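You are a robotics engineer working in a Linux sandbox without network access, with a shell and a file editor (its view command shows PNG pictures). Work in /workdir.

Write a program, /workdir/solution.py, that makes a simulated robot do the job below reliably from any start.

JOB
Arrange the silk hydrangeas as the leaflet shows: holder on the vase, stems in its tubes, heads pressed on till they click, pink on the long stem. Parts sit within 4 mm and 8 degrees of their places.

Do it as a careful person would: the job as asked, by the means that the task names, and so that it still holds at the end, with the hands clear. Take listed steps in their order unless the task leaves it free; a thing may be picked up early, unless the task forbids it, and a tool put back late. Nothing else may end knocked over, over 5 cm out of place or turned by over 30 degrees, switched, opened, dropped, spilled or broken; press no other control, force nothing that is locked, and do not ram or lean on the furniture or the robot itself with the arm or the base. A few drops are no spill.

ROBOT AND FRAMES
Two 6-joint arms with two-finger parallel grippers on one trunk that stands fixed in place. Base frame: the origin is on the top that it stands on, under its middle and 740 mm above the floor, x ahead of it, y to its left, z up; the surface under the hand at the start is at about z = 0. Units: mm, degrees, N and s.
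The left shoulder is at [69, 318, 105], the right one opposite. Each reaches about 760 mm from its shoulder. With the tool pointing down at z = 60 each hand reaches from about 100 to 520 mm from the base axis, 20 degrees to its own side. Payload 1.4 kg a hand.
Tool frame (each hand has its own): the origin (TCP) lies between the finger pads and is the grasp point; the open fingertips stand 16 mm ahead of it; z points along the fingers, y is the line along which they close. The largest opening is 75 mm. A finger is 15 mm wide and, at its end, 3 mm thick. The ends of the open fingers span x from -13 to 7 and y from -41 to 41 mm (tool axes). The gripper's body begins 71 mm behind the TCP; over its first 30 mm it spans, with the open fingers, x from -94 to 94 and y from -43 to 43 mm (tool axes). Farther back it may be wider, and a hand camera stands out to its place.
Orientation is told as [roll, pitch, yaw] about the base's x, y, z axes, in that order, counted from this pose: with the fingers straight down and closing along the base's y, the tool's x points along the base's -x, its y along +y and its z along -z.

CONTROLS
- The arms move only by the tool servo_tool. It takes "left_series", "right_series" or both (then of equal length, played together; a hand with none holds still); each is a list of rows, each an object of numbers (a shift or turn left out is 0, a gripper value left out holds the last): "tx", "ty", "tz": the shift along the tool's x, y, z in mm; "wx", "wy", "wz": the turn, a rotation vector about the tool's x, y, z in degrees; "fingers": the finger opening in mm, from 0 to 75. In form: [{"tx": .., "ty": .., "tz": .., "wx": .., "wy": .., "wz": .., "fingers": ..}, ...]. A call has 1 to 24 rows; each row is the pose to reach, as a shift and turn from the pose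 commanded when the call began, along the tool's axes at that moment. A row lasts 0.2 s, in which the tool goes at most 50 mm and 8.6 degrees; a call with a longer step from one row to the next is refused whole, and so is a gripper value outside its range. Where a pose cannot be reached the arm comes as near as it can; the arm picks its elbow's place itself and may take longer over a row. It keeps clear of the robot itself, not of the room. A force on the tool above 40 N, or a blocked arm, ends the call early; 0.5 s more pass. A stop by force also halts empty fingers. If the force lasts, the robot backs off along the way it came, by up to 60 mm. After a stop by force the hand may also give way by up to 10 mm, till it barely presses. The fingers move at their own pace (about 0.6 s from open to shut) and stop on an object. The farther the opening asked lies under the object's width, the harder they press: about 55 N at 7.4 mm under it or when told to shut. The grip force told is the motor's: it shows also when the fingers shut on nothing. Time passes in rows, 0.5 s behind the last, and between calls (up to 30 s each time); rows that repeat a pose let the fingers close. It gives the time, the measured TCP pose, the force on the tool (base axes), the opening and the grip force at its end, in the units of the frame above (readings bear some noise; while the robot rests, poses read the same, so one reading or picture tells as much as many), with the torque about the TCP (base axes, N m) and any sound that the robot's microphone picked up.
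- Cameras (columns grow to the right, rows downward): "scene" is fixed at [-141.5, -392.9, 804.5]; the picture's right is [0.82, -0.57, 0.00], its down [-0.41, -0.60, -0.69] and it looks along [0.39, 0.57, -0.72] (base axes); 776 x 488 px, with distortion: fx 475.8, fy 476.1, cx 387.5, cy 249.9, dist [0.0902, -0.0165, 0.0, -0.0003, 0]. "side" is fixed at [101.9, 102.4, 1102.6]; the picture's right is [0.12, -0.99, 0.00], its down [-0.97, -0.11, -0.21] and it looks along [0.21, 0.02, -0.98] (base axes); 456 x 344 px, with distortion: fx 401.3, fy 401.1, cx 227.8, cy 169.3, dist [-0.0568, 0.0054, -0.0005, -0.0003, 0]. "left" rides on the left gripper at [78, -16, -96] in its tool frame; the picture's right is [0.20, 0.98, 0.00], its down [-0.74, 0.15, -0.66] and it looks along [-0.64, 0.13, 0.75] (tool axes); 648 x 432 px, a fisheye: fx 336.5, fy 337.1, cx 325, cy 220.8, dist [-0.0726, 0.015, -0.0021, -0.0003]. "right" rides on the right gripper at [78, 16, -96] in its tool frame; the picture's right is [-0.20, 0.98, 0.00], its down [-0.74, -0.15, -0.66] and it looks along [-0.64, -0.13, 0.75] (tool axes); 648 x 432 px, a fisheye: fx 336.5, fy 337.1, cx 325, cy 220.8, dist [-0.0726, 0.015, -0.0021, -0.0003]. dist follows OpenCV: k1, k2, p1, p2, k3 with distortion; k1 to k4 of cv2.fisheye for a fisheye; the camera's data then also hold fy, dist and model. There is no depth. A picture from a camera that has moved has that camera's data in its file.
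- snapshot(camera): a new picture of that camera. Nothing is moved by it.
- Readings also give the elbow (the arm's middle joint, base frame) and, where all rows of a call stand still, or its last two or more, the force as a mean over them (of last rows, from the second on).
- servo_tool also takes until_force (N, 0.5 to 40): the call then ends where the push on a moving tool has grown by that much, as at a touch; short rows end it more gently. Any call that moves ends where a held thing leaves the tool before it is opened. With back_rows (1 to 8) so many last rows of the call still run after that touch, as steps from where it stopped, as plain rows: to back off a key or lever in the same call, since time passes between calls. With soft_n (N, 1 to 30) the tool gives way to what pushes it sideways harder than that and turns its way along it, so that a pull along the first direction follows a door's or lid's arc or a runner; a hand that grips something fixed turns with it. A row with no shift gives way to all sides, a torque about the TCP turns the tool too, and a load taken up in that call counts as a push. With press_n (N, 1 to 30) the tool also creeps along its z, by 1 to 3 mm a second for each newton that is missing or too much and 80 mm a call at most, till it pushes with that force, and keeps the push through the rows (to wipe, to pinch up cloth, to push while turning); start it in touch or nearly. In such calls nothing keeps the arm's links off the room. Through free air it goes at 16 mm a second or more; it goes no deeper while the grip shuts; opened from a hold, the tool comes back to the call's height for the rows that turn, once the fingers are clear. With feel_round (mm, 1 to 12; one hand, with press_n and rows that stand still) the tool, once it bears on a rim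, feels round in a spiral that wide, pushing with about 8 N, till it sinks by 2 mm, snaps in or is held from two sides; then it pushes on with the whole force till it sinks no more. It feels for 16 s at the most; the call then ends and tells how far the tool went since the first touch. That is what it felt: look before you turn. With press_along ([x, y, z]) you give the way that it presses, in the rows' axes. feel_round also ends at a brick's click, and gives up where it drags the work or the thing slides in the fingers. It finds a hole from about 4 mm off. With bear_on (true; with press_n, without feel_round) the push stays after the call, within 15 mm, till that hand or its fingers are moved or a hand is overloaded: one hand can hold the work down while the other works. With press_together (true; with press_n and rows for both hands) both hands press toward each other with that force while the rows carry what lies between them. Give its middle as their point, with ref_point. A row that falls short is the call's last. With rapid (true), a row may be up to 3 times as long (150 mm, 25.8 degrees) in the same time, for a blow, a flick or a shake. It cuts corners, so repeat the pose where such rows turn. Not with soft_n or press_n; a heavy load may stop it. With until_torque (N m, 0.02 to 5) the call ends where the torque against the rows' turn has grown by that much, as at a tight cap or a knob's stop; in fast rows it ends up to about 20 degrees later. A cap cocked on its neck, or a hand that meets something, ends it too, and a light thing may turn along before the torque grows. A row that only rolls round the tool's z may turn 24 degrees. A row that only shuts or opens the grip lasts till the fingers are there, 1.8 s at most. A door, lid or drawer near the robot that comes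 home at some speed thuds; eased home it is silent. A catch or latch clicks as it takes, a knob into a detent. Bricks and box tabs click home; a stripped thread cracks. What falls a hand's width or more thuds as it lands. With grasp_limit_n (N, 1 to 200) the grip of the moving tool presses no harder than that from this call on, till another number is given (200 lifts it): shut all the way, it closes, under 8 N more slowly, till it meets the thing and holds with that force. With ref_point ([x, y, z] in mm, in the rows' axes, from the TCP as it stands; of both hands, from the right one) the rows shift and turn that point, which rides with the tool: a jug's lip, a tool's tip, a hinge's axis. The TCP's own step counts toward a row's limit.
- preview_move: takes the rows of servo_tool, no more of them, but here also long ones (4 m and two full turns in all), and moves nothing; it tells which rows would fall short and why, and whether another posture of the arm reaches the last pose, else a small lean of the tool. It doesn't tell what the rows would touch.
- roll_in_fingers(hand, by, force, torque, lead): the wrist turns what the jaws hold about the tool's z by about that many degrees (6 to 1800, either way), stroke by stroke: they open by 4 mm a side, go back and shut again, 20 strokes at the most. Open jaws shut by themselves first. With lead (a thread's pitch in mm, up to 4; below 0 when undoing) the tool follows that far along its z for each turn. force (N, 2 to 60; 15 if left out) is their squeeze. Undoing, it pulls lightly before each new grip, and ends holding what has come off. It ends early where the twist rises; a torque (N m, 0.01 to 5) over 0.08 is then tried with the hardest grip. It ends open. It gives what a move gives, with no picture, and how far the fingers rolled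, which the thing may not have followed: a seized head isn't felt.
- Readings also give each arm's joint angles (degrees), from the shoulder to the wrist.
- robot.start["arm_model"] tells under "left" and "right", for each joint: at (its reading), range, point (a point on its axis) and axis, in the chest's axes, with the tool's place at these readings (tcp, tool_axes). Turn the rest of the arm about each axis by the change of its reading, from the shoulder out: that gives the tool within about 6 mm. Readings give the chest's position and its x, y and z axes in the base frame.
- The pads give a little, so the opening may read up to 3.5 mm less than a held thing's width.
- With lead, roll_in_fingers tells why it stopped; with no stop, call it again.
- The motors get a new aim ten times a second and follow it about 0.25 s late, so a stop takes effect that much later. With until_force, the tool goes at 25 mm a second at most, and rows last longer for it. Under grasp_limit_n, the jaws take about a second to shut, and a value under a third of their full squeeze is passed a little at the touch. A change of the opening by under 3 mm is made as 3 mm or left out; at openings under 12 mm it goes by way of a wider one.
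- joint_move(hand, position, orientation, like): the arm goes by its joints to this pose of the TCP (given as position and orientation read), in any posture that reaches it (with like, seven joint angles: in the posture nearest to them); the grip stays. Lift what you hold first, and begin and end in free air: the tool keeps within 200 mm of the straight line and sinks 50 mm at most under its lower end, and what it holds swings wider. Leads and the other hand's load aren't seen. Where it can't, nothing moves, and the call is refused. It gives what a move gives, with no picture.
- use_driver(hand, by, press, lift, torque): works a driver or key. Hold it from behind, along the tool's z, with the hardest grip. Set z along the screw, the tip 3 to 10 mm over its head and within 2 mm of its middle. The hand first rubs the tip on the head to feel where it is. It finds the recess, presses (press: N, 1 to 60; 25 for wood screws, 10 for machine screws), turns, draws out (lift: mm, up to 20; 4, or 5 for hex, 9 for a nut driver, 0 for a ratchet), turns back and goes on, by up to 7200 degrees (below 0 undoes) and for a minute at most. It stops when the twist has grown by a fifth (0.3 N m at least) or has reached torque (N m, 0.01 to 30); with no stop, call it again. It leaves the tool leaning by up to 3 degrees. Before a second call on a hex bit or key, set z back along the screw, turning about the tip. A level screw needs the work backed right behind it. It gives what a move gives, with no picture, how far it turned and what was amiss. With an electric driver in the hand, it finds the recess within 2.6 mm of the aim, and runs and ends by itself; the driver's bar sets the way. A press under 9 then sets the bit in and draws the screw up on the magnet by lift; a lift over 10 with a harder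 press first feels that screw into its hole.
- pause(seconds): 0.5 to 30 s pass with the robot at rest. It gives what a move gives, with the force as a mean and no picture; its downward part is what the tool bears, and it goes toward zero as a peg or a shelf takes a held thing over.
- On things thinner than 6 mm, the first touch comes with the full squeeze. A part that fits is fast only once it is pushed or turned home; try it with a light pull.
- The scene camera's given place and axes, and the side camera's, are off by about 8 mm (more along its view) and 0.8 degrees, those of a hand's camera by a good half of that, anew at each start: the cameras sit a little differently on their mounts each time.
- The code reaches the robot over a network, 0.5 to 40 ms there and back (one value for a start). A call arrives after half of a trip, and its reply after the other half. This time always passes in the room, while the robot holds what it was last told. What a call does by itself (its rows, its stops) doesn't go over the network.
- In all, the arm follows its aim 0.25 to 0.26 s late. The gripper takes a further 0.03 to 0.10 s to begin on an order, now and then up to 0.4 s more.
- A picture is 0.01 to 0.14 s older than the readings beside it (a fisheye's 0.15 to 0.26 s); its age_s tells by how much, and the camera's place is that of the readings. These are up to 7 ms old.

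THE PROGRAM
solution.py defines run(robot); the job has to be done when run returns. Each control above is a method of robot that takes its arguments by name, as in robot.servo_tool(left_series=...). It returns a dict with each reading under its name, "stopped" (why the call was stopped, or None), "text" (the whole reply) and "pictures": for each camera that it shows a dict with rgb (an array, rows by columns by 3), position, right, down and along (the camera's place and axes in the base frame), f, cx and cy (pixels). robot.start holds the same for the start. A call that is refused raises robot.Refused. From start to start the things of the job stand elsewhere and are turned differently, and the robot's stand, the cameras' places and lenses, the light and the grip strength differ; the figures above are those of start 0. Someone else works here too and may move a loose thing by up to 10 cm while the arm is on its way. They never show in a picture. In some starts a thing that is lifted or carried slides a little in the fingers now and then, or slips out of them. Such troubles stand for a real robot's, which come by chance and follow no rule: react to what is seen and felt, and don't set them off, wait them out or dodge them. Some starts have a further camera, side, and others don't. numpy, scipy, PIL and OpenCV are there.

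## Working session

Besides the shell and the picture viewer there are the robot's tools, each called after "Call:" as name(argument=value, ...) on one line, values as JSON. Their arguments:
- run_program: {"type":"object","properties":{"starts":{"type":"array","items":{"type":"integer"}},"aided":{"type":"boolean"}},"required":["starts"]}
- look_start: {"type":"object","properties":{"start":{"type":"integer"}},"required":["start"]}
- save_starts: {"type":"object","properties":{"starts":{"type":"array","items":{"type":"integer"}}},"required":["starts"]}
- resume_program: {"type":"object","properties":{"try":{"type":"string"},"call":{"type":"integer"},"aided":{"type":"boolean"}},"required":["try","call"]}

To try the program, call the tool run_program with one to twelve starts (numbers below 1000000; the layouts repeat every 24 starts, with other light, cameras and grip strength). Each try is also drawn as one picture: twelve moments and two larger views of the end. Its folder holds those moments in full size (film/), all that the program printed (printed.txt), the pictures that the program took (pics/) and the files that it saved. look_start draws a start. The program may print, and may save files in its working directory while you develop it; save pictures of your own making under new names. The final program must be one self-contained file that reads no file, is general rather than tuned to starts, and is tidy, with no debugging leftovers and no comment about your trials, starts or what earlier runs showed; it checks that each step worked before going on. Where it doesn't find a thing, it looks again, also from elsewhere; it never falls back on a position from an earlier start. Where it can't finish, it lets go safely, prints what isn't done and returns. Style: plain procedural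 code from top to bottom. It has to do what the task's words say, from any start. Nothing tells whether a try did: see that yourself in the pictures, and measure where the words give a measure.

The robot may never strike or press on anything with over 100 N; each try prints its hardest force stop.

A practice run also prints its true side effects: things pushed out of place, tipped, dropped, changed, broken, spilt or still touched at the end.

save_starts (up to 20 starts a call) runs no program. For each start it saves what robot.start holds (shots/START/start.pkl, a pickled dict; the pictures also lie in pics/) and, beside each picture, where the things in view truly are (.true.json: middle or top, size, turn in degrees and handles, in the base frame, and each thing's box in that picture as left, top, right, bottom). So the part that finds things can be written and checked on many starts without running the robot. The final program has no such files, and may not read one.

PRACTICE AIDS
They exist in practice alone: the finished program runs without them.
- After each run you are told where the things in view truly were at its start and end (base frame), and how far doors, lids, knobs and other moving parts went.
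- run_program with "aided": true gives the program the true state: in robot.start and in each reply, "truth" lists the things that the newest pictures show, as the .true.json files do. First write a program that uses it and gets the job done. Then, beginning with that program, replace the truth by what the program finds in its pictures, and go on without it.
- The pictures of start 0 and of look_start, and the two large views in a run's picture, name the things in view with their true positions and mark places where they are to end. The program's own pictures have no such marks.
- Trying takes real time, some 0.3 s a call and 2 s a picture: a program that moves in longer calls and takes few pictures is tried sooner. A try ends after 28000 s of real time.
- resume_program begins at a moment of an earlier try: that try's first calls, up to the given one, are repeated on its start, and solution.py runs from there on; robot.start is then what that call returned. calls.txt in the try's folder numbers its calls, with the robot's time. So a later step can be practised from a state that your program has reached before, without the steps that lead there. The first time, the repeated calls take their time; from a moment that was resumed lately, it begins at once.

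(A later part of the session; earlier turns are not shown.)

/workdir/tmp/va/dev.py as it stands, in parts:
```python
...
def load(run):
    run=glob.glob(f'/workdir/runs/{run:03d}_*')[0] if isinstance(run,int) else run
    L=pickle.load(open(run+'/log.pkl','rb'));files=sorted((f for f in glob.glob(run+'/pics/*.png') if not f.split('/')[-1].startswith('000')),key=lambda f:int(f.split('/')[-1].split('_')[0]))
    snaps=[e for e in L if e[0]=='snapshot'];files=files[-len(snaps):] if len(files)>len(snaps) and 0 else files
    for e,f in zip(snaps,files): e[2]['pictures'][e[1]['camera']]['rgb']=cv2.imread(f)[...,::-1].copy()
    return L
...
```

```bash
cd /workdir && cat t67.py | head -40; ls runs/034_start723 | head; wc -l runs/034_start723/calls.txt; grep -n "fingers\b" runs/034_start723/calls.txt | head -5; head -c 1500 runs/034_start723/calls.txt
```

```text
"hand pictures rectified onto a level plane round a spot"
import sys,glob,json,cv2,numpy as np,tools
from posy import *
run=sys.argv[1];c=np.array([float(x) for x in sys.argv[2].split(',')]);lo,hi=int(sys.argv[3]),int(sys.argv[4]);half=float(sys.argv[5]);far=float(sys.argv[6]);ims=[]
for f in sorted(glob.glob(run+'/pics/*.png'),key=lambda f:int(f.split('/')[-1].split('_')[0])):
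    n=int(f.split('/')[-1].split('_')[0]);j=json.load(open(f[:-3]+'json'))
    if not lo<=n<=hi or j.get('model')!='fisheye': continue
    cam=np.eye(4);cam[:3]=np.c_[j['right'],j['down'],j['along'],j['position']]
    if norm(c-cam[:3,3])>far or angle(c-cam[:3,3],cam[:3,2])>42: continue
    V=Record(camera=cam,lens=np.r_[j['dist'][3::-1],1],focal=np.array([j['f'],j['fy']]),centre=np.array([j['cx'],j['cy']]))
    F=frame(c,c-cam[:3,3],np.cross(c-cam[:3,3],UP));u,v=np.meshgrid(np.linspace(-half,half,220),np.linspace(-half,half,220))
    px=project(V,carry(F,np.stack([u,v,0*u],-1).reshape(-1,3))).reshape(220,220,2).astype(np.float32);im=cv2.remap(tools.rd(f),px,None,cv2.INTER_LINEAR)
    cv2.drawMarker(im,(110,110),(255,0,0),0,10);cv2.putText(im,'%d%s %.0f'%(n,f.split('_')[-1][0],norm(c-cam[:3,3])),(2,215),0,.5,(255,255,0),1);ims.append(im)
print(len(ims));tools.mosaic(ims[:35],7,'tmp/m.png')
calls.txt
film
film.png
pics
printed.txt
solution.py
1944 runs/034_start723/calls.txt
1 0.1 s preview_move
2 2.0 s servo_tool
3 3.2 s servo_tool
4 3.2 s preview_move
5 5.0 s servo_tool
6 5.7 s joint_move
7 5.8 s preview_move
8 7.5 s servo_tool
9 9.1 s servo_tool
10 9.1 s preview_move
11 10.9 s servo_tool
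12 11.6 s joint_move
13 11.7 s preview_move
14 17.2 s servo_tool
15 17.2 s preview_move
16 18.5 s servo_tool
17 18.6 s snapshot
18 18.7 s preview_move
19 23.0 s servo_tool
20 23.1 s snapshot
21 23.1 s preview_move
22 28.6 s servo_tool
23 28.6 s preview_move
24 31.6 s servo_tool
25 31.6 s snapshot
26 31.7 s preview_move
27 35.0 s servo_tool
28 35.0 s snapshot
29 35.1 s preview_move
30 38.3 s servo_tool
31 38.3 s snapshot
32 38.4 s preview_move
33 42.1 s servo_tool
34 42.2 s snapshot
35 42.3 s preview_move
36 45.6 s servo_tool
37 45.6 s snapshot
38 45.8 s preview_move
39 51.1 s servo_tool
40 51.1 s preview_move
41 52.3 s servo_tool
42 52.3 s snapshot
43 52.4 s preview_move
44 56.6 s servo_tool
45 56.6 s snapshot
46 56.7 s preview_move
47 60.6 s servo_tool
48 60.6 s snapshot
49 60.7 s preview_move
50 64.9 s servo_tool
51 64.9 s snapshot
52 65.0 s preview_move
53 70.3 s servo_tool
54 70.4 s preview_move
55 71.9 s servo_tool
56 72.0 s snapshot
57 72.0 s preview_move
58 75.6 s servo_tool
59 75.6 s snapshot
60 75.7 s preview_move
61 79.3 s servo_tool
62 79.3 s snapshot
63 79.4 s preview_move
64 83.5 s servo_tool
65 83.6 s snapshot
66 83.7 s preview_move
67 86.6 s servo_tool
68 86.7 s snapshot
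69 86.7 s preview_move
70 91.7 s servo_tool
71 91.7 s snapshot
72 91.8 s pr
```

```bash
cd /workdir && cat src/90_run.py src/70_plan.py
```

```text
# ---------------------------------------------------------------- the job

def take_breath():
    """Lets both arms come to rest, and notes what is no longer in the fingers."""
    for arm in world.arms:
        arm.claim = np.zeros((0, 4))
        hold(arm)
        if arm.held is not None and slipped(arm.held):
            lose(arm.held)
        if arm.adrift:
            park(arm)


def in_place(part, limits=(20, 20, 180, 180)):
    return part.arm is None and part.pose is not None and np.all(misfit(part) <= limits)


def sits_right(part):
    """Whether a part that should be at its place is seen to be there."""
    if not in_place(part):
        return False
    sight(part)
    if is_stem(part.kind):  # its turn shows best from above
        view = look(free_arms(), carry(part.pose, LEAF_EDGE[::4]), 1.4 * part.pose[:3, :2], part.views)
        part.pose = part.pose @ spin("z", leaf_turn(part.pose, part.pose, evidence(part, part.views + [view])))
    return in_place(part, part.kind.limits)


def deliver(part):
    """Brings a held part to its place. If this grip is a poor one, it is laid down to be taken with a better one."""
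    part.offers += 1
    plan = choose(part, None, *seats(part, 3000), 2.0) if part.offers <= 4 else None
    easier = detour(part, plan)
    if plan and not easier:
        put_in(part, plan)
    else:
        lay_down(part, easier)


def work_at(part):
    """One go at bringing a part to its place, from wherever it is."""
    if part.arm is not None:
        deliver(part)
    elif is_stem(part.kind) and in_place(part, [*part.kind.limits[:3], 20]):
        take(part, plan_for(part))
        twist(part)
    else:
        take(part, plan_for(part))
        lift(part)
        deliver(part)


def install(part, support, seat):
    """Works at one part until it is seen to sit in its place, or until a head has clicked on."""
    part.support, part.seat, part.done, world.gap, upset = support, seat, False, GAP, False
    for _ in range(14):
        try:
            take_breath()
            if part.clicked:
                support.kind, part.pose, part.done = flower_kind(support.kind, part.kind), None, True
                return
            if upset:
                locate_vase()
            if part.arm is None and (upset or not in_place(part)):
                locate(part)
            upset = False
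            part.done = not is_head(part.kind) and sits_right(part)
            if part.done:
                return
            work_at(part)
        except Setback as setback:
            print(f"Trying again: {setback}.")
            upset = True
    raise Setback(f"the {part.kind.name} does not get into its place")


def insist(step, *arguments):
    """Has up to three goes at a step."""
    for _ in range(2):
        try:
            return step(*arguments)
        except Setback as setback:
            print(f"Trying again: {setback}.")
            take_breath()
    return step(*arguments)


def take_stock():
    """Finds all parts and tells the stems apart."""
    insist(find_parts)
    for part in world.parts:
        if part.pose is None or part.kind is WHITE_HEAD:  # other things are white too
            insist(locate, part)
    for _ in range(3):
        for stem in world.parts[5:]:
            insist(identify, stem)
        if sum(part.kind is LONG_STEM for part in world.parts) == 1:
            return
    raise Setback("the long stem cannot be told from the short ones")


def arrange():
    """The long stem goes in the far tube. Each stem is checked again after the later ones, which may brush it."""
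    vase, holder, *heads = world.parts[:5]
    stems = sorted(world.parts[5:], key=lambda stem: -stem.kind.length)
    insist(locate_vase)
    install(holder, vase, np.eye(4))
    tubes = TUBES[np.argsort(-(holder.pose @ TUBES)[:, 0, 3])]
    for stem, tube in sorted(zip(stems, tubes), key=lambda pair: hemmed_in(pair[0])) * 2:
        install(stem, holder, tube @ shift(z=-TUBE_DEPTH))
    for head, stem in zip(heads, stems):
        install(head, stem, shift(z=stem.kind.length - PIN))
        install(stem, holder, stem.seat)
    for stem in stems[:2]:
        install(stem, holder, stem.seat)


def clear_hands():
    """Lays down what is still held and draws both arms back."""
    for arm in world.arms * 2:
        try:
            take_breath()
            if arm.held is not None:
                lay_down(arm.held)
            park(arm)
        except Setback as setback:
            print(f"While clearing the hands: {setback}.")


def not_done():
    """The names of the parts that have not been seen or heard to get into their places, or have left them since."""
    return [part.kind.name for part in world.parts[1:]
            if not (part.done and (part.clicked or in_place(part, (20, 20, 10, 180))))]


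def run(robot):
    set_up(robot)
    try:
        take_stock()
        arrange()
    except (Setback, ValueError) as trouble:
        print(f"Giving up: {trouble}.")
    clear_hands()
    left = not_done() if world.parts else ["all parts"]
    print("Not in place: " + ", ".join(left) + "." if left else "The posy is finished.")
# ---------------------------------------------------------------- choosing how to hold a part

STAND_OFF, APPROACH = 60.0, 22.0  # of the hand from a part, and of a part from the mouth of its place


def grips(kind, pose, count):
    """Random poses of a kind in the tool's axes, and what speaks against each.

    A few come from the part's lower end or hold a stem by its foot, which will only do for a stopover.
    """
    roll, lean, twist, aside = dice.uniform(0, 360, count), dice.uniform(-100, 100, count), 0, np.ones(count)
    unusual = dice.random(count) < (0.4 if pose[2, 2] < -0.2 else 0.1)
    lean += 180 * unusual
    if kind.bloom:
        held, depth, twist = shift(z=kind.bloom), np.zeros(count), dice.uniform(-70, 70, count)
        costs = (twist / 60) ** 2
    elif kind is HOLDER:
        held, depth, costs = dice.choice(TUBES, count) @ shift(z=-9), dice.uniform(2, 8, count), 0
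    else:
        along, depth = dice.uniform(58, min(kind.length - 20, 100), count), dice.uniform(3, 10, count)
        along = np.where(unusual & (dice.random(count) < 0.6), dice.uniform(10, 28, count), along)
        held, aside, costs = shift(z=along), dice.uniform(-3, 4, count), abs(along - 60) / 40
        costs += 1.5 * (lean > -55) * (lean < 25) * (kind.length - along < 50)  # the collar lies between the pads
        level = np.degrees(np.arctan2(pose[2, 1], pose[2, 0])) + 180 * (roll > 180) + dice.normal(0, 5, count)
        roll = np.where(dice.random(count) < 0.3, level, roll)
    tools = held @ spin("z", roll) @ spin("y", 180 + lean) @ spin("z", twist) @ shift(aside)
    tips = carry_balls(pose @ tools, hand_balls(world.arms[0], kind.opening)[:10])
    sunk = ground_under(kind, pose) - (tips[..., 2] - tips[..., 3]).min(1)
    depth = np.maximum(depth, (sunk - 0.5) / np.maximum(-(pose @ tools)[:, 2, 2], 0.2))
    costs += np.where(depth < 14, ((depth - 4) / 7) ** 2 + ((aside - 1) / 5) ** 2, np.inf)
    return inv(tools @ shift(z=-depth)), costs + unusual


def ground_under(kind, pose):
    """The height of what a part rests on, or of a board if it is higher up."""
    balls = carry_balls(pose, kind.balls)
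    return np.minimum((balls[..., 2] - balls[..., 3]).min(-1), FLOOR + 5)


def seats(part, count):
    """Random poses in which the part sits in its place, and what speaks against each."""
    seat = part.support.pose @ part.seat
    if is_head(part.kind):
        tilts = dice.uniform(0, 5, count) * (dice.random(count) < 0.5)
        turns = spin("z", dice.uniform(0, 360, (2, count)))
        return seat @ turns[0] @ spin("y", tilts) @ turns[1], (tilts / 3) ** 2
    if part.kind is HOLDER:  # one tube leans away from the robot, as in the leaflet
        turns = dice.normal(size=count) * 20
        seat = frame(seat[:3, 3], seat[:3, 2], heading(0)) @ spin("z", 120 * dice.integers(3, size=count))
        return seat @ spin("z", turns), (turns / 12) ** 2
    anyhow = dice.random(count) < 0.3  # the leaves point outward, or else the stem is turned afterwards
    widest = 85 if any(stem.done for stem in world.parts[5:]) else 180  # leaves must not catch on each other
    turns = np.where(anyhow, dice.uniform(-widest, widest, count), 0)
    return seat @ spin("z", turns), anyhow * (5 + abs(turns) / 60)


def resting_places(part, leans, count, slack):
    """Random poses just above free spots of the table, from which the part has to tip by about slack to rest."""
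    spots = np.c_[dice.uniform(170, 480, 3000), dice.uniform(-550, 550, 3000), np.full(3000, 30), np.zeros(3000)]
    spots = spots[on_table(spots[:, :3], 70) & (gaps(spots, np.vstack(surroundings(world.arms[0], [part])[2:])) > 65)]
    spots = dice.choice(spots[:, :3], count)
    turns, tilts = spin("z", dice.uniform(0, 360, (3, count))), slack * abs(dice.normal(size=count))
    poses = turns[0] @ spin("x", tilts) @ turns[1] @ spin("y", dice.choice(leans, count))
    poses = poses if is_stem(part.kind) else poses @ turns[2]
    balls = carry_balls(poses, part.kind.balls)
    spots[:, 2] = FLOOR + tilts / 4 - (balls[..., 2] - balls[..., 3]).min(1)
    spots[:, :2] -= carry(poses, part.kind.core[None, :3])[:, 0, :2]
    return lifted(poses, spots), norm(spots - core_of(part), axis=1) / 300 + tilts / 8


def way_out(pose):
    """A part that stands, perhaps in or on another, goes along its axis; one that lies goes straight up."""
    return np.where(pose[..., 2:3, 2] > 0.85, pose[..., :3, 2], UP)


def stations(grip, pose, rise):
    """The tool's poses at a part, drawn back from it, and with the part raised."""
    tool = pose @ inv(grip)
    return np.stack([tool, tool @ shift(z=-STAND_OFF), lifted(tool, rise * way_out(pose))], -3)


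def room_at(arm, part, pose, q):
    """The least free distance for taking or leaving a part at a pose, with the arm at its stations.

    There is none if something else would be between the fingers as well.
    """
    q, around = np.concatenate([q, (q[:, :1] + q[:, 1:2]) / 2], 1), surroundings(arm, [part], parked=True)
    room = clearances(arm, q, part.kind.opening, around, ground_under(part.kind, pose)[:, None, None] + 6).min((1, 2))
    pinched = gaps(arm_balls(arm, q[:, 0], part.kind.thickness)[:, :10], np.vstack(around)).min(1) < 0
    return np.where(pinched, -1, room)


def room_in_hand(arm, kind, grip):
    """The least free distance between a part and the open hand that comes to take it."""
    own = carry_balls(grip, kind.balls)
    room = np.min([gaps(hand_balls(arm, kind.opening) - [0, 0, back, 0], own).min(-1) for back in (0, 12, 25)], 0)
    fits = gaps(hand_balls(arm, kind.thickness + 9), own).min(-1) > -1
    return np.where(fits & (gaps(hand_balls(arm, 0) - [0, 0, STAND_OFF, 0], own).min(-1) > 6), room + 3, -1)


def reach(arm, kind, grip, pose):
    """The joint angles at the stations, and their least distance from a limit."""
    q = joints_for(arm, stations(grip, pose, kind.depth + APPROACH))
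    return q, leeway(arm, q).min(1)


def choose(part, pose, goals, goal_costs, strict=3.0):
    """The best arm, grip and goal for a part that lies at a pose, or that is held if the pose is None."""
    kind, count, best = part.kind, len(goals), None
    for arm in world.arms if pose is not None else [part.arm]:
        grip, costs, ends = np.broadcast_to(part.pose, goals.shape), goal_costs, [goals]
        if pose is not None:
            grip, costs = grips(kind, pose, count)
            for failed in (plan for plan in part.tried if plan.arm is arm):
                costs += 1.5 * np.exp(-(norm(to_step(inv(failed.grip) @ grip), axis=1) / 25) ** 2)
            usable = np.flatnonzero((reach(arm, kind, grip, pose)[1] > strict) & (costs < np.inf))
            if len(usable) == 0:
                continue
            picks = dice.choice(usable, count)
            grip, costs, ends = grip[picks], costs[picks] + goal_costs, [goals, np.broadcast_to(pose, goals.shape)]
        q, free = zip(*(reach(arm, kind, grip, end) for end in ends))
        free = np.min(free, 0)
        if is_head(kind):  # a push leads the joints' commands on
            lead = lead_for(q[0][:, 0], grip[:, :3, 3], -goals[:, :3, 2])
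            free, costs = np.minimum(free, leeway(arm, q[0][:, 0] + 18 * lead) + 3), costs + dot(lead, lead) / 2
        costs = costs + 8 / (free.clip(0) + 1) + 0.6 * (grip[:, 0, 3] < 0)
        order = np.argsort(np.where(free > strict, costs, np.inf))[:np.sum(free > strict)]
        order = order[(np.arange(len(order)) < 500) | (dice.random(len(order)) * len(order) < 2000)]
        neighbours = np.vstack(surroundings(arm, [part, part.support], parked=True))
        for batch in (order[k:k + 100] for k in range(0, len(order), 100)):
            if best is not None and costs[batch[0]] + 1.2 > best.cost:
                break
            rooms = [room_at(arm, part, end[batch], joints[batch]) for end, joints in zip(ends, q)]
            rooms.append(gaps(carry_balls(goals[batch], kind.balls), neighbours).min(1))
            rooms += [] if pose is None else [room_in_hand(arm, kind, grip[batch])]
            totals = costs[batch] + sum(np.where(room > 0.6 * strict, 6 / (1 + room.clip(0)), np.inf) for room in rooms)
            if totals.min() < (np.inf if best is None else best.cost):
                k = batch[totals.argmin()]
                best = Record(arm=arm, grip=grip[k], goal=goals[k], cost=totals.min())
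    return best


def stopover(part, dearest=np.inf):
    """A plan to lay the part down, if possible so that it can be taken from there to its place; or None.

    The more a part leans at rest, the less steadily it lies.
    """
    best = None
    for attempt, lean in enumerate(np.resize(part.kind.rests, 14)):
        plan = choose(part, part.pose if part.arm is None else None, *resting_places(part, [lean], 4000, attempt))
        if plan is not None:
            onward = choose(part, plan.goal, *seats(part, 8000))
            cost = max(plan.cost, onward.cost) + (lean / 150) ** 2 if onward else 50 + plan.cost + lean / 10
            if cost < dearest:
                best, dearest = plan, cost
        if best is not None and dearest < 4 + attempt / 2:
            break
    return best


def hemmed_in(part):
    """Whether other things leave no room to take a part."""
    return choose(part, part.pose, *resting_places(part, part.kind.rests, 20000, 50)) is None


def detour(part, plan):
    """A stopover, if the plan to go straight to the place is missing or cramped and there is an easier way."""
    if plan is None:
        return stopover(part)
    return stopover(part, plan.cost - 1) if plan.cost > 5 else None


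def plan_for(part):
    """How to take a loose part."""
    plan = choose(part, part.pose, *seats(part, 20000))
    plan = detour(part, plan) or plan
    if plan is None:
        raise Setback(f"no grip brings the {part.kind.name} to its place")
    return plan
```

```bash
cd /workdir && ls runs/034_start723/pics | grep png | wc -l; ls runs/034_start723/film; cat > t70.py <<'E'
import sys,glob,json,numpy as np
run=sys.argv[1]
for f in sorted(glob.glob(run+'/pics/*.png'),key=lambda f:int(f.split('/')[-1].split('_')[0])):
    j=json.load(open(f[:-3]+'json'))
    if j.get('model')!='fisheye': continue
    p=np.array(j['position'])
    if p[2]<190 and p[1]>200: print(f.split('/')[-1],np.round(p),np.round(j['along'],2))
E
python t70.py runs/034_start723 | head -80
```

```text
266
00_0s.png
01_76s.png
02_131s.png
03_299s.png
04_467s.png
05_791s.png
06_979s.png
07_1390s.png
08_1798s.png
09_2464s.png
10_2876s.png
11_3280s.png
044_left.png [261. 630. 172.] [ 0.93 -0.36 -0.02]
050_left.png [451. 214. 180.] [-0.2  -0.97 -0.09]
174_left.png [293. 361.  78.] [0.12 0.98 0.14]
177_left.png [340. 478. 188.] [-0.43  0.53 -0.73]
181_left.png [361. 416. 158.] [-0.39  0.82 -0.42]
187_left.png [201. 366.  99.] [-0.33  0.89 -0.31]
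191_left.png [278. 426. 119.] [-0.8   0.49 -0.34]
204_left.png [105. 422. 132.] [ 0.69 -0.56 -0.45]
207_left.png [136. 422. 125.] [ 0.71 -0.43 -0.56]
211_left.png [208. 280. 173.] [ 0.88 -0.35 -0.33]
278_left.png [199. 294. 168.] [ 0.78 -0.61 -0.17]
291_left.png [189. 283. 152.] [ 0.82 -0.54 -0.16]
315_left.png [189. 252. 184.] [ 0.91  0.07 -0.41]
326_left.png [368. 435. 180.] [-0.32  0.64 -0.69]
342_left.png [250. 380. 188.] [ 0.45  0.65 -0.61]
431_left.png [286. 410. 134.] [-0.01  0.94 -0.33]
440_left.png [134. 448. 171.] [ 0.4   0.78 -0.48]
460_left.png [158. 458. 168.] [ 0.42  0.74 -0.53]
480_left.png [149. 499. 186.] [ 0.02  0.13 -0.99]
485_left.png [241. 374.  78.] [-0.29  0.94  0.19]
491_left.png [130. 417. 140.] [ 0.28  0.89 -0.35]
509_left.png [159. 439. 146.] [ 0.31  0.89 -0.33]
540_left.png [144. 527. 173.] [ 0.76  0.36 -0.54]
558_left.png [173. 509. 181.] [ 0.77  0.35 -0.53]
577_left.png [142. 504. 175.] [ 0.36  0.52 -0.77]
583_left.png [303. 498. 186.] [-0.5   0.09 -0.86]
589_left.png [ 76. 510.  67.] [ 0.87  0.49 -0.  ]
611_left.png [130. 507. 100.] [ 0.89  0.45 -0.01]
756_left.png [125. 231. 165.] [ 0.35  0.87 -0.34]
772_left.png [305. 312. 168.] [-0.66  0.47 -0.58]
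822_left.png [263. 330. 164.] [-0.09  0.36 -0.93]
863_left.png [144. 216. 137.] [ 0.92 -0.36  0.15]
868_left.png [125. 225. 155.] [ 0.62  0.41 -0.67]
873_left.png [ 47. 436. 160.] [ 0.87 -0.24 -0.43]
913_left.png [215. 287. 189.] [ 0.28  0.55 -0.79]
916_left.png [299. 400. 151.] [-0.79  0.09 -0.61]
959_left.png [224. 210. 166.] [ 0.14  0.81 -0.57]
964_left.png [ 20. 434. 160.] [ 0.88  0.   -0.48]
1014_left.png [263. 311. 171.] [ 0.02  0.35 -0.94]
1025_left.png [183. 382. 189.] [ 0.06 -0.56 -0.83]
1096_left.png [192. 207. 126.] [ 0.01  0.92 -0.39]
1128_left.png [226. 404.  85.] [0.91 0.38 0.14]
1333_left.png [164. 265. 188.] [ 0.47 -0.77 -0.43]
1423_left.png [155. 301. 176.] [ 0.66 -0.73  0.15]
```

View /workdir/runs/034_start723/film.png

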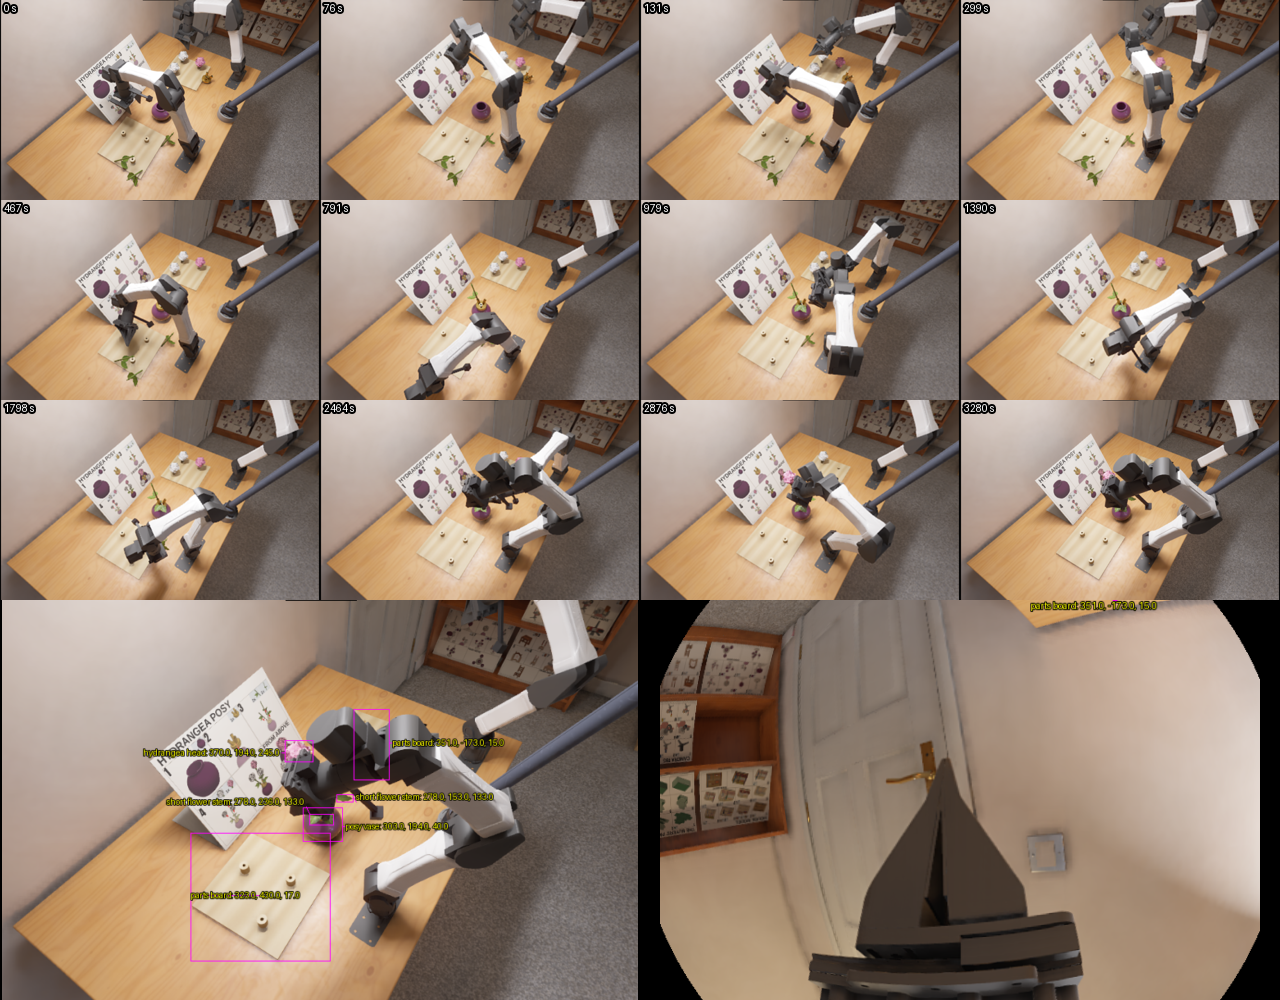

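```bash
cd /workdir && python t67.py runs/034_start723 190,310,10 700 1130 110 330; sed -n 750,1130p runs/034_start723/calls.txt | awk '{printf "%s:%s ", $1, substr($4,1,5)}' | fold -w 200 | head -30
```

```text
29
750:previ 751:servo 752:previ 753:servo 754:snaps 755:previ 756:servo 757:previ 758:servo 759:snaps 760:previ 761:servo 762:previ 763:servo 764:snaps 765:previ 766:servo 767:previ 768:servo 769:previ 
770:servo 771:previ 772:servo 773:previ 774:servo 775:servo 776:snaps 777:servo 778:servo 779:servo 780:servo 781:servo 782:servo 783:servo 784:servo 785:servo 786:servo 787:servo 788:servo 789:servo 
790:servo 791:servo 792:servo 793:servo 794:servo 795:servo 796:servo 797:previ 798:servo 799:previ 800:servo 801:snaps 802:previ 803:servo 804:snaps 805:previ 806:servo 807:previ 808:servo 809:snaps 
810:previ 811:servo 812:previ 813:servo 814:snaps 815:previ 816:servo 817:previ 818:servo 819:servo 820:snaps 821:servo 822:servo 823:servo 824:servo 825:servo 826:servo 827:servo 828:servo 829:servo 
830:servo 831:servo 832:servo 833:servo 834:servo 835:servo 836:servo 837:servo 838:servo 839:servo 840:servo 841:previ 842:servo 843:snaps 844:previ 845:servo 846:previ 847:servo 848:snaps 849:previ 
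850:servo 851:previ 852:servo 853:snaps 854:previ 855:servo 856:snaps 857:previ 858:servo 859:previ 860:servo 861:previ 862:servo 863:previ 864:servo 865:servo 866:snaps 867:servo 868:servo 869:servo 
870:servo 871:servo 872:servo 873:servo 874:servo 875:servo 876:servo 877:servo 878:servo 879:servo 880:servo 881:servo 882:servo 883:servo 884:servo 885:servo 886:servo 887:servo 888:previ 889:servo 
890:snaps 891:previ 892:servo 893:previ 894:servo 895:snaps 896:previ 897:servo 898:snaps 899:previ 900:servo 901:previ 902:servo 903:snaps 904:previ 905:servo 906:previ 907:servo 908:previ 909:servo 
910:previ 911:servo 912:servo 913:snaps 914:servo 915:servo 916:servo 917:servo 918:servo 919:servo 920:servo 921:servo 922:servo 923:servo 924:servo 925:servo 926:servo 927:servo 928:servo 929:servo 
930:servo 931:servo 932:servo 933:previ 934:servo 935:previ 936:servo 937:snaps 938:previ 939:servo 940:previ 941:servo 942:snaps 943:previ 944:servo 945:previ 946:servo 947:snaps 948:previ 949:servo 
950:previ 951:servo 952:snaps 953:previ 954:servo 955:previ 956:servo 957:previ 958:servo 959:previ 960:servo 961:servo 962:snaps 963:servo 964:servo 965:servo 966:servo 967:servo 968:servo 969:servo 
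970:servo 971:servo 972:servo 973:servo 974:servo 975:servo 976:servo 977:servo 978:servo 979:servo 980:servo 981:servo 982:servo 983:servo 984:previ 985:servo 986:previ 987:servo 988:snaps 989:previ 
990:servo 991:snaps 992:previ 993:servo 994:previ 995:servo 996:snaps 997:previ 998:servo 999:previ 1000:servo 1001:snaps 1002:previ 1003:servo 1004:previ 1005:servo 1006:servo 1007:snaps 1008:servo 1
009:servo 1010:servo 1011:servo 1012:servo 1013:servo 1014:servo 1015:servo 1016:servo 1017:servo 1018:servo 1019:servo 1020:servo 1021:servo 1022:servo 1023:servo 1024:servo 1025:servo 1026:servo 102
7:servo 1028:servo 1029:servo 1030:servo 1031:servo 1032:snaps 1033:previ 1034:servo 1035:previ 1036:servo 1037:servo 1038:servo 1039:servo 1040:servo 1041:servo 1042:servo 1043:servo 1044:servo 1045:
servo 1046:servo 1047:servo 1048:servo 1049:servo 1050:servo 1051:servo 1052:servo 1053:servo 1054:previ 1055:servo 1056:snaps 1057:previ 1058:servo 1059:previ 1060:servo 1061:previ 1062:servo 1063:sn
aps 1064:previ 1065:servo 1066:previ 1067:servo 1068:servo 1069:snaps 1070:servo 1071:servo 1072:servo 1073:servo 1074:servo 1075:servo 1076:servo 1077:servo 1078:servo 1079:servo 1080:servo 1081:serv
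o 1082:servo 1083:servo 1084:servo 1085:servo 1086:servo 1087:servo 1088:servo 1089:servo 1090:snaps 1091:previ 1092:servo 1093:previ 1094:servo 1095:previ 1096:servo 1097:previ 1098:servo 1099:previ 
1100:servo 1101:snaps 1102:previ 1103:servo 1104:previ 1105:servo 1106:snaps 1107:snaps 1108:servo 1109:servo 1110:servo 1111:servo 1112:servo 1113:servo 1114:servo 1115:servo 1116:snaps 1117:previ 11
18:servo 1119:previ 1120:servo 1121:snaps 1122:snaps 1123:servo 1124:servo 1125:servo 1126:servo 1127:servo 1128:snaps 1129:previ 1130:servo 
```

View /workdir/tmp/m.png

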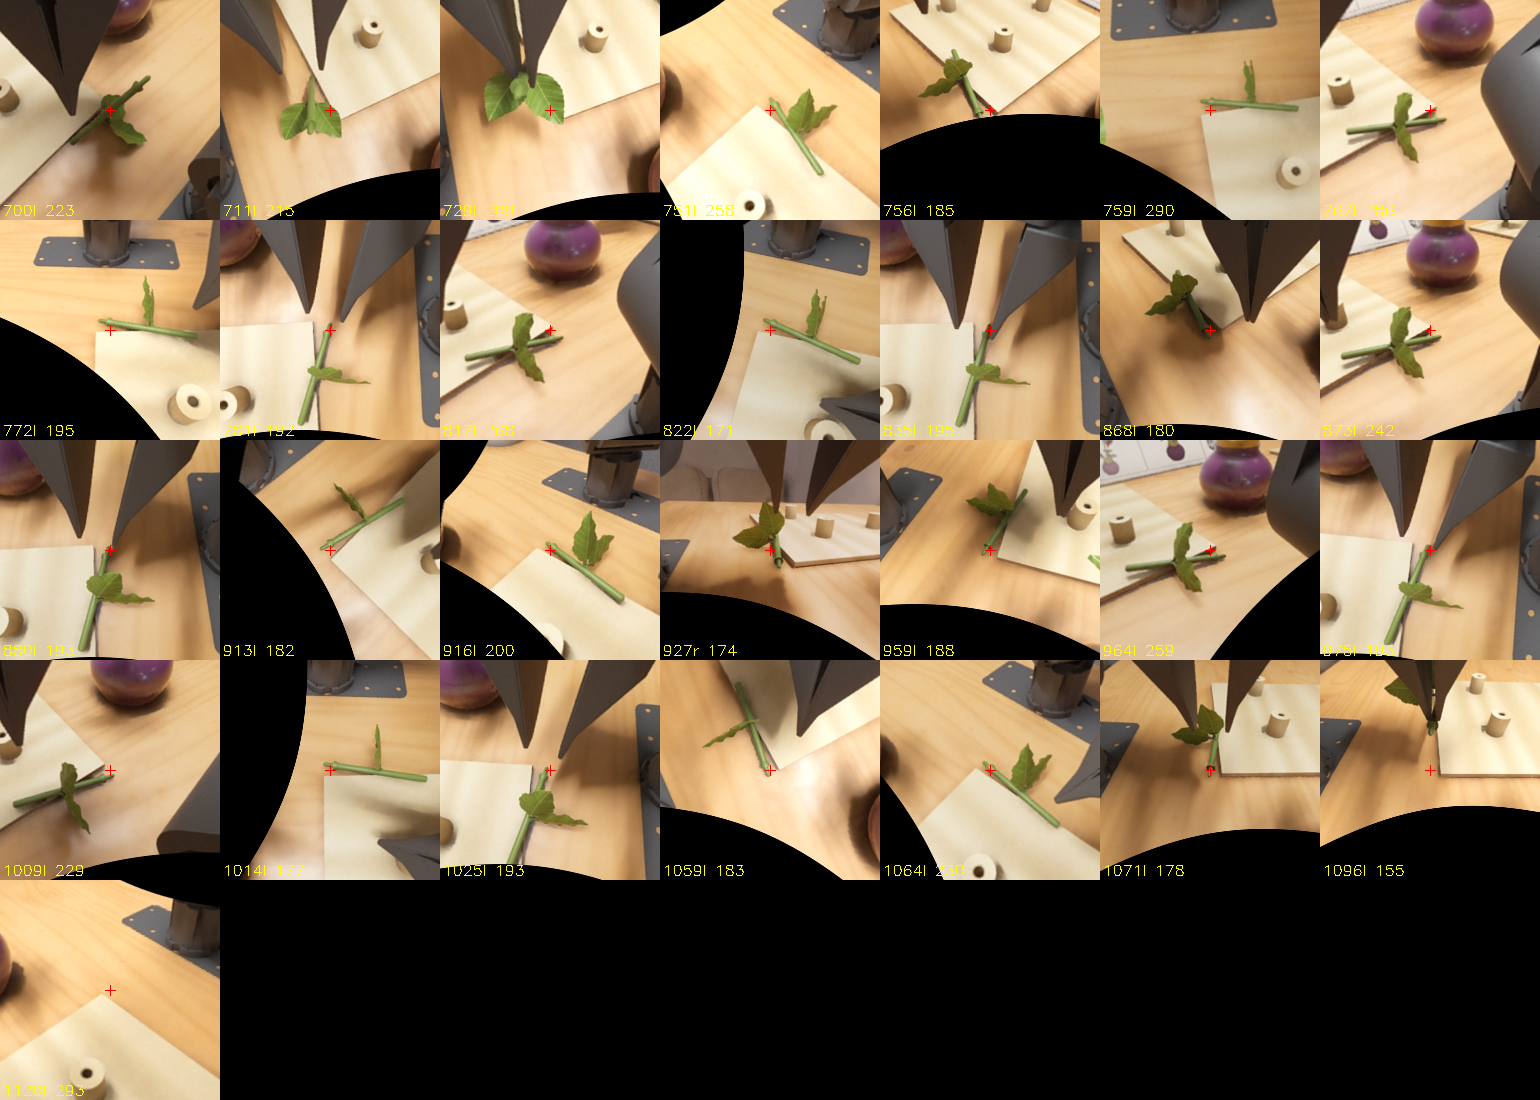

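```bash
cd /workdir && cat src/00_head.py src/10_geom.py src/20_arm.py src/25_body.py
```

```text
"""Arranges the silk hydrangeas: holder on the vase, stems in its tubes, heads on the stems.

The hands first look over the table and calibrate both arms from those pictures. Each part is then
found by its colour, measured by its outline, picked up by whichever arm can bring it to its place,
and lined up there while the other hand watches from the side.

Lengths are in mm and angles in degrees. A pose is a 4 x 4 matrix; most functions take stacks.
"""
from types import SimpleNamespace as Record

import cv2
import numpy as np
from numpy.linalg import inv, norm
from scipy import ndimage, sparse
from scipy.sparse.linalg import spsolve
from scipy.spatial.transform import Rotation

UP = np.array([0.0, 0.0, 1.0])
world = Record()
dice = np.random.default_rng(1)


class Setback(Exception):
    """A step did not work out; it may be tried again."""


# ---------------------------------------------------------------- poses

def unit(v):
    return v / (norm(v, axis=-1, keepdims=True) + 1e-12)


def dot(a, b):
    return (a * b).sum(-1)


def angle(a, b):
    return np.degrees(np.arccos(np.clip(dot(unit(a), unit(b)), -1, 1)))


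def heading(azimuth, elevation=0.0):
    a, e = np.broadcast_arrays(np.radians(azimuth), np.radians(elevation))
    return np.stack([np.cos(a) * np.cos(e), np.sin(a) * np.cos(e), np.sin(e)], -1)


def shift(x=0.0, y=0.0, z=0.0):
    offset = np.stack(np.broadcast_arrays(x, y, z), -1)
    pose = np.tile(np.eye(4), offset.shape[:-1] + (1, 1))
    pose[..., :3, 3] = offset
    return pose


def spin(axis, degrees):
    """A turn about the axis "x", "y" or "z"."""
    i, j = {"x": (1, 2), "y": (2, 0), "z": (0, 1)}[axis]
    a = np.radians(degrees)
    pose = np.tile(np.eye(4), np.shape(a) + (1, 1))
    pose[..., i, i] = pose[..., j, j] = np.cos(a)
    pose[..., j, i], pose[..., i, j] = np.sin(a), -np.sin(a)
    return pose


def turn_of(pose):
    """The turn about z."""
    return np.degrees(np.arctan2(pose[1, 0], pose[0, 0]))


def from_step(step):
    """The pose for a shift and a rotation vector."""
    step = np.asarray(step, float)
    pose = shift(*np.moveaxis(step[..., :3], -1, 0))
    turn = Rotation.from_rotvec(step[..., 3:].reshape(-1, 3), degrees=True)
    pose[..., :3, :3] = turn.as_matrix().reshape(step.shape[:-1] + (3, 3))
    return pose


def to_step(pose):
    turn = Rotation.from_matrix(pose[..., :3, :3].reshape(-1, 3, 3)).as_rotvec(degrees=True)
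    return np.concatenate([pose[..., :3, 3], turn.reshape(pose.shape[:-2] + (3,))], -1)


def frame(origin, z, toward_x):
    z = unit(np.asarray(z, float))
    y = unit(np.cross(z, toward_x))
    columns = np.stack(np.broadcast_arrays(np.cross(y, z), y, z, origin), -1)
    pose = np.tile(np.eye(4), columns.shape[:-2] + (1, 1))
    pose[..., :3, :] = columns
    return pose


def carry(pose, points):
    """Points (rows) given in the axes of a pose, told in the base frame."""
    return points @ np.swapaxes(pose[..., :3, :3], -1, -2) + pose[..., None, :3, 3]


def lifted(pose, offset):
    """The pose moved by an offset along the base's axes."""
    return shift(*np.moveaxis(np.asarray(offset, float), -1, 0)) @ pose


# ---------------------------------------------------------------- the arms

LOWEST = np.array([-148.0, -88, 22, -88, -84, -118])
HIGHEST = np.array([148.0, 118, 175, 88, 84, 118])
TOOL = spin("y", 180) @ shift(44, 0, 166.3)
LAG = np.array([(-.36, -1.1, -.92, -.85, -.58, -.55), (.38, .84, .7, .78, .58, .55)])  # command less angle, either way
STIFFNESS = np.radians([80, 80, 80, 10, 10, 10])  # N m per degree
GAP = 10.0  # kept between the arms, besides what is kept from all things
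PLAY = np.array([0.17, 0.1, 0.1, 0.1, 0.09, 0.08])
WEIGHTS = [(link, centre, -9.81 * kg * UP) for link, centre, kg in (
    (1, (0, 0, 132), 1.3), (2, (122, 0, 30), 0.9), (3, (0, 0, -37), 0.45), (4, (0, 0, 0), 0.35),
    (5, (-39, 0, -106), 0.8))]

# An arm's calibration: joint offsets, sag per N m, play, camera mount and foot; usual values, spread.
USUAL = np.array([[0] * 6, [0, .04, .04, .2, .6, .05], [.17, .1, .1, .1, .13, .08], [0] * 6, [0] * 6])
SPREAD = np.array([[1.5, 1, 1, 2.5, 2.5, 2.5], [.01, .02, .02, .2, .3, .2], [.03] * 6,
                   [5, 5, 5, .35, .35, .35], [2.5, 2.5, 2.5, .3, .3, .01]])


def new_arm(name):
    side = 1 if name == "left" else -1
    mount = frame([78.2, -16.2 * side, -96.35], [-0.6422, 0.1333 * side, 0.7549],
                  [0.2031 * side, 0.9792, 0])
    return Record(name=name, side=side, home=shift(60, 300 * side, 105), mount=mount,
                  calibration=USUAL.astype(float), q=None, sent=None, pull=np.zeros(6), lag=LAG.copy(),
                  droop=np.zeros(6), adrift=True, held=None, claim=np.zeros((0, 4)), cast=0.0)


def links(q):
    """Poses of the turret, upper arm, forearm, two wrist links and tool, from the arm's foot."""
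    turret = spin("z", q[..., 0])
    upper = turret @ shift(20) @ spin("y", q[..., 1])
    fore = upper @ shift(0, 0, 264) @ spin("y", q[..., 2] - 90)
    wrist = fore @ shift(245, 0, 60) @ spin("y", q[..., 3] - 90)
    palm = wrist @ shift(0, 0, -74) @ spin("x", -q[..., 4])
    return turret, upper, fore, wrist, palm, palm @ spin("z", -q[..., 5]) @ TOOL


def solve_joints(foot, tool):
    """The joint angles for a tool pose; NaN where it is too far off."""
    flange = inv(foot) @ tool @ inv(TOOL)
    turret = np.degrees(np.arctan2(flange[..., 1, 3], flange[..., 0, 3]))
    m = spin("z", -turret) @ flange
    pitch = np.arctan2(m[..., 0, 2], m[..., 2, 2])
    out, up = m[..., 0, 3] - 20 + 74 * np.sin(pitch), m[..., 2, 3] + 74 * np.cos(pitch)
    fore = np.hypot(245, 60)
    cosine = (out ** 2 + up ** 2 - 264 ** 2 - fore ** 2) / (2 * 264 * fore)
    bend = np.arccos(np.where(abs(cosine) <= 1, cosine, np.nan))
    shoulder = np.arctan2(out, up) - np.arctan2(fore * np.sin(bend), 264 + fore * np.cos(bend))
    elbow = bend + np.arctan2(60, 245)
    return np.degrees(np.stack([
        np.radians(turret), shoulder, elbow, pitch + np.pi - shoulder - elbow,
        np.arcsin(np.clip(m[..., 1, 2], -1, 1)), -np.arctan2(m[..., 1, 0], m[..., 1, 1])], -1))


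def joint_torques(q, loads):
    """What forces put on each joint, in N m. Each load names its link, a point in that link's axes and a force."""
    poses = turret, upper, fore, wrist, palm, tool = links(q)
    places = [link[..., :3, 3] for link in (turret, upper, fore, wrist, palm, palm)]
    axes = [UP, upper[..., :3, 1], fore[..., :3, 1], wrist[..., :3, 1], -palm[..., :3, 0], tool[..., :3, 2]]
    torques = np.zeros(q.shape)
    for link, point, force in loads:
        point = carry(poses[link], np.asarray(point)[..., None, :])[..., 0, :]
        for j in range(link + 1):
            torques[..., j] += dot(np.cross(point - places[j], force), axes[j]) / 1000
    return torques


def misreading(calibration, q, pull):
    """True joint angles less the read ones. Weight, or else the last motion, takes up a joint's play."""
    offset, sag, play = np.moveaxis(calibration, -2, 0)[:3]
    torque = joint_torques(q, WEIGHTS)
    return offset + sag * torque + play * np.tanh(25 * torque - 2 * pull)


def lead_for(q, point, direction):
    """How far each joint's command has to lead to push with one newton at a point of the tool."""
    return joint_torques(q, [(5, point, direction)]) / STIFFNESS


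def foot_of(arm):
    return arm.home @ from_step(arm.calibration[4])


def true_joints(arm):
    return arm.q + misreading(arm.calibration, arm.q, arm.pull)


def tool_at(arm, q):
    return foot_of(arm) @ links(q)[-1]


def joints_for(arm, tool):
    return solve_joints(foot_of(arm), tool)


def leeway(arm, q):
    """How far the true joint angles are from the nearest limit, or from bringing the hand over the turret's axis."""
    motors, pitches = q - arm.calibration[0], np.radians(np.cumsum(q[..., 1:4], -1))
    out = np.sin(pitches) @ [264, 245, 74] - 60 * np.cos(pitches[..., 1]) + 20
    return np.nan_to_num(np.minimum(np.minimum(motors - LOWEST, HIGHEST - motors).min(-1), out / 4 - 10), nan=-99)


def tool_of(arm):
    return tool_at(arm, true_joints(arm))


def other(arm):
    return world.arms[world.arms[0] is arm]


def take_readings(reply):
    """Notes each arm's motor angles, and at which end of its play each joint rests."""
    world.readings = reply
    for arm in world.arms:
        tool = shift(*reply[arm.name + "_position"])
        tool[:3, :3] = Rotation.from_euler("xyz", reply[arm.name + "_orientation"], degrees=True).as_matrix()
        tool = tool @ spin("y", 180)
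        read = np.delete(np.array(reply[arm.name + "_joint angles"], float), 2) - [0, 0, 0, 0, 90, 0]
        read[[0, 4, 5]] *= -arm.side
        solved = solve_joints(arm.home, tool)
        q = np.where(abs(solved - read) < 0.2, (solved + read) / 2, read)
        if arm.q is not None:
            arm.pull = np.clip(arm.pull + (q - arm.q) / PLAY, -1, 1)
        arm.q, arm.sent = q, q if arm.sent is None else arm.sent
        arm.width = reply[arm.name + "_gripper_width"]


def send(arm, path, fingers=None, preview=False, **options):
    """Plays a list of motor angles, one row each. Returns False where a preview finds that rows would fall short."""
    for first in range(0, len(path), 24):
        part = np.array(path[first:first + 24])
        steps = to_step(inv(links(arm.sent)[-1]) @ links(part)[-1])
        rows = [dict(zip(("tx", "ty", "tz", "wx", "wy", "wz"), step.tolist())) for step in steps]
        series = {arm.name + "_series": rows if fingers is None else [dict(row, fingers=fingers) for row in rows]}
        try:
            if preview and "fall short" in world.robot.preview_move(**series)["text"]:
                return False
            reply = world.robot.servo_tool(**series, **options)
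        except world.robot.Refused as refusal:
            raise Setback(f"the {arm.name} arm refused a move: {refusal}")
        if arm.held is not None and is_head(arm.held.kind):
            arm.held.clicked |= any(sound in str(reply.get("heard")) for sound in ("snap", "click"))
        cut_short = reply["stopped"] or "out of reach" in reply["text"]
        arm.sent = None if cut_short else part[-1]
        take_readings(reply)
        if cut_short:
            arm.adrift = True
            keep_apart()
            raise Setback(f"the {arm.name} arm was stopped: {reply['stopped'] or 'out of reach'}")
    return True


def keep_apart():
    """The robot has its own idea of how near its arms may come, so the gap grows whenever it balks."""
    world.gap = min(world.gap + 10, 4 * GAP)


def reset_command(arm):
    """Rows count from the last command, which is unknown after a stop. A move to the pose read makes it known."""
    position, orientation, like = (world.readings[f"{arm.name}_{name}"]
                                   for name in ("position", "orientation", "joint angles"))
    try:
        reply = world.robot.joint_move(hand=arm.name, position=position, orientation=orientation, like=like)
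    except world.robot.Refused:
        return
    arm.sent, arm.adrift = arm.q, False
    take_readings(reply)


def hold(arm, rows=3, **options):
    send(arm, [arm.sent] * rows, **options)


def sweep(arm, corners, pace=32.0, settle=0):
    """Moves through true joint angles, straight in joint space and at most pace mm a row. Returns whether it could."""
    path, start = [], arm.sent
    for corner in corners:
        end = np.clip(corner - misreading(arm.calibration, corner, 0), LOWEST, HIGHEST)
        tools = links(np.linspace(start, end, 21))[-1]
        steps = to_step(inv(tools[:-1]) @ tools[1:])
        effort = 20 * max(norm(steps[:, :3], axis=1).max(), 4.2 * norm(steps[:, 3:], axis=1).max())
        share = np.linspace(0, 1, int(1.3 * effort / pace) + 3)[1:, None]
        path += list(start + (end - start) * (share - 0.3 * np.sin(2 * np.pi * share) / (2 * np.pi)))
        start = end
    return send(arm, path + [start] * settle, preview=True)


# ---------------------------------------------------------------- the room the arms take up

# Balls (x, y, z, radius). A finger's y counts from its pad; its first five balls are the tip.
FINGER_BALLS = np.array(
    [(x, 1.5, 13, 3.2) for x in (-3, 3.5)] + [(x, 2.2, 5, 4.5) for x in (-11, -4, 3)]
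    + [(x, 3.2, -6, 6) for x in (-17, -8, 1.5)] + [(x, 6, -20, 8.5) for x in (-25, -13, -1)]
    + [(x, 10, -38, 12) for x in (-36, -20, -4)] + [(x, 12, -59, 16) for x in (-80, -56, -32, -8)])
PALM_BALLS = np.array(
    [(x, y, -82, 21) for x in (-78, -44, -10) for y in (-27, 0, 27)] + [(-44, 0, z, 35) for z in (-112, -150)])
WRIST_BALLS = np.array([(0, 0, -4, 50), (0, 0, -64, 38), (65, 0, -70, 40)])
FORE_BALLS = np.array([(0, 5, 0, 52), (24, 38, 44, 47), (-15, 0, 58, 42)] + [(x, 0, 55, 42) for x in (75, 135, 195)])
UPPER_BALLS = np.array([(0, 0, z, 44) for z in (0, 50, 105, 160, 215)])
TURRET_BALLS = np.array([(-5, 0, -80, 50), (10, 10, -28, 48), (-35, 0, -43, 35)])
MAST_BALLS = np.array([(35 - 0.17 * z, 0, z, 52 if z < 100 else 36) for z in range(20, 700, 45)])
TRUNK_COUNT = len(UPPER_BALLS) + len(TURRET_BALLS)


def carry_balls(pose, balls):
    centres = carry(pose, balls[:, :3])
    return np.concatenate([centres, np.broadcast_to(balls[:, 3:], centres.shape[:-1] + (1,))], -1)


def hand_balls(arm, width):
    """The gripper and its camera, in the tool's axes; the ten fingertip balls come first."""
    finger = FINGER_BALLS + [0, width / 2, 0, 0]
    fingers = np.stack([finger, finger * [1, -1, 1, 1]], 1).reshape(-1, 4)
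    camera = carry(arm.mount @ from_step(arm.calibration[3]), np.array([(0, 0, -10)]))[0]
    bracket = np.linspace([-10, 0, -122, 10], [*camera, 10], 6)[1:-1]
    return np.vstack([fingers, PALM_BALLS, bracket, [*camera, 20]])


def arm_balls(arm, q, width):
    """The whole arm at true joint angles, from the fingertips to the foot."""
    turret, upper, fore, wrist, _, tool = (foot_of(arm) @ link for link in links(q))
    return np.concatenate([carry_balls(tool, hand_balls(arm, width)), carry_balls(wrist, WRIST_BALLS),
                           carry_balls(fore, FORE_BALLS), carry_balls(upper, UPPER_BALLS),
                           carry_balls(turret, TURRET_BALLS)], -2)


def gaps(balls, others):
    """For each ball, the distance from its surface to that of the nearest of the others."""
    a, b = balls[..., :3], others[..., :3]
    squares = dot(a, a)[..., None] - 2 * a @ np.swapaxes(b, -1, -2) + dot(b, b)[..., None, :]
    return (np.sqrt(np.maximum(squares, 0)) - others[..., None, :, 3]).min(-1, initial=999) - balls[..., 3]
```

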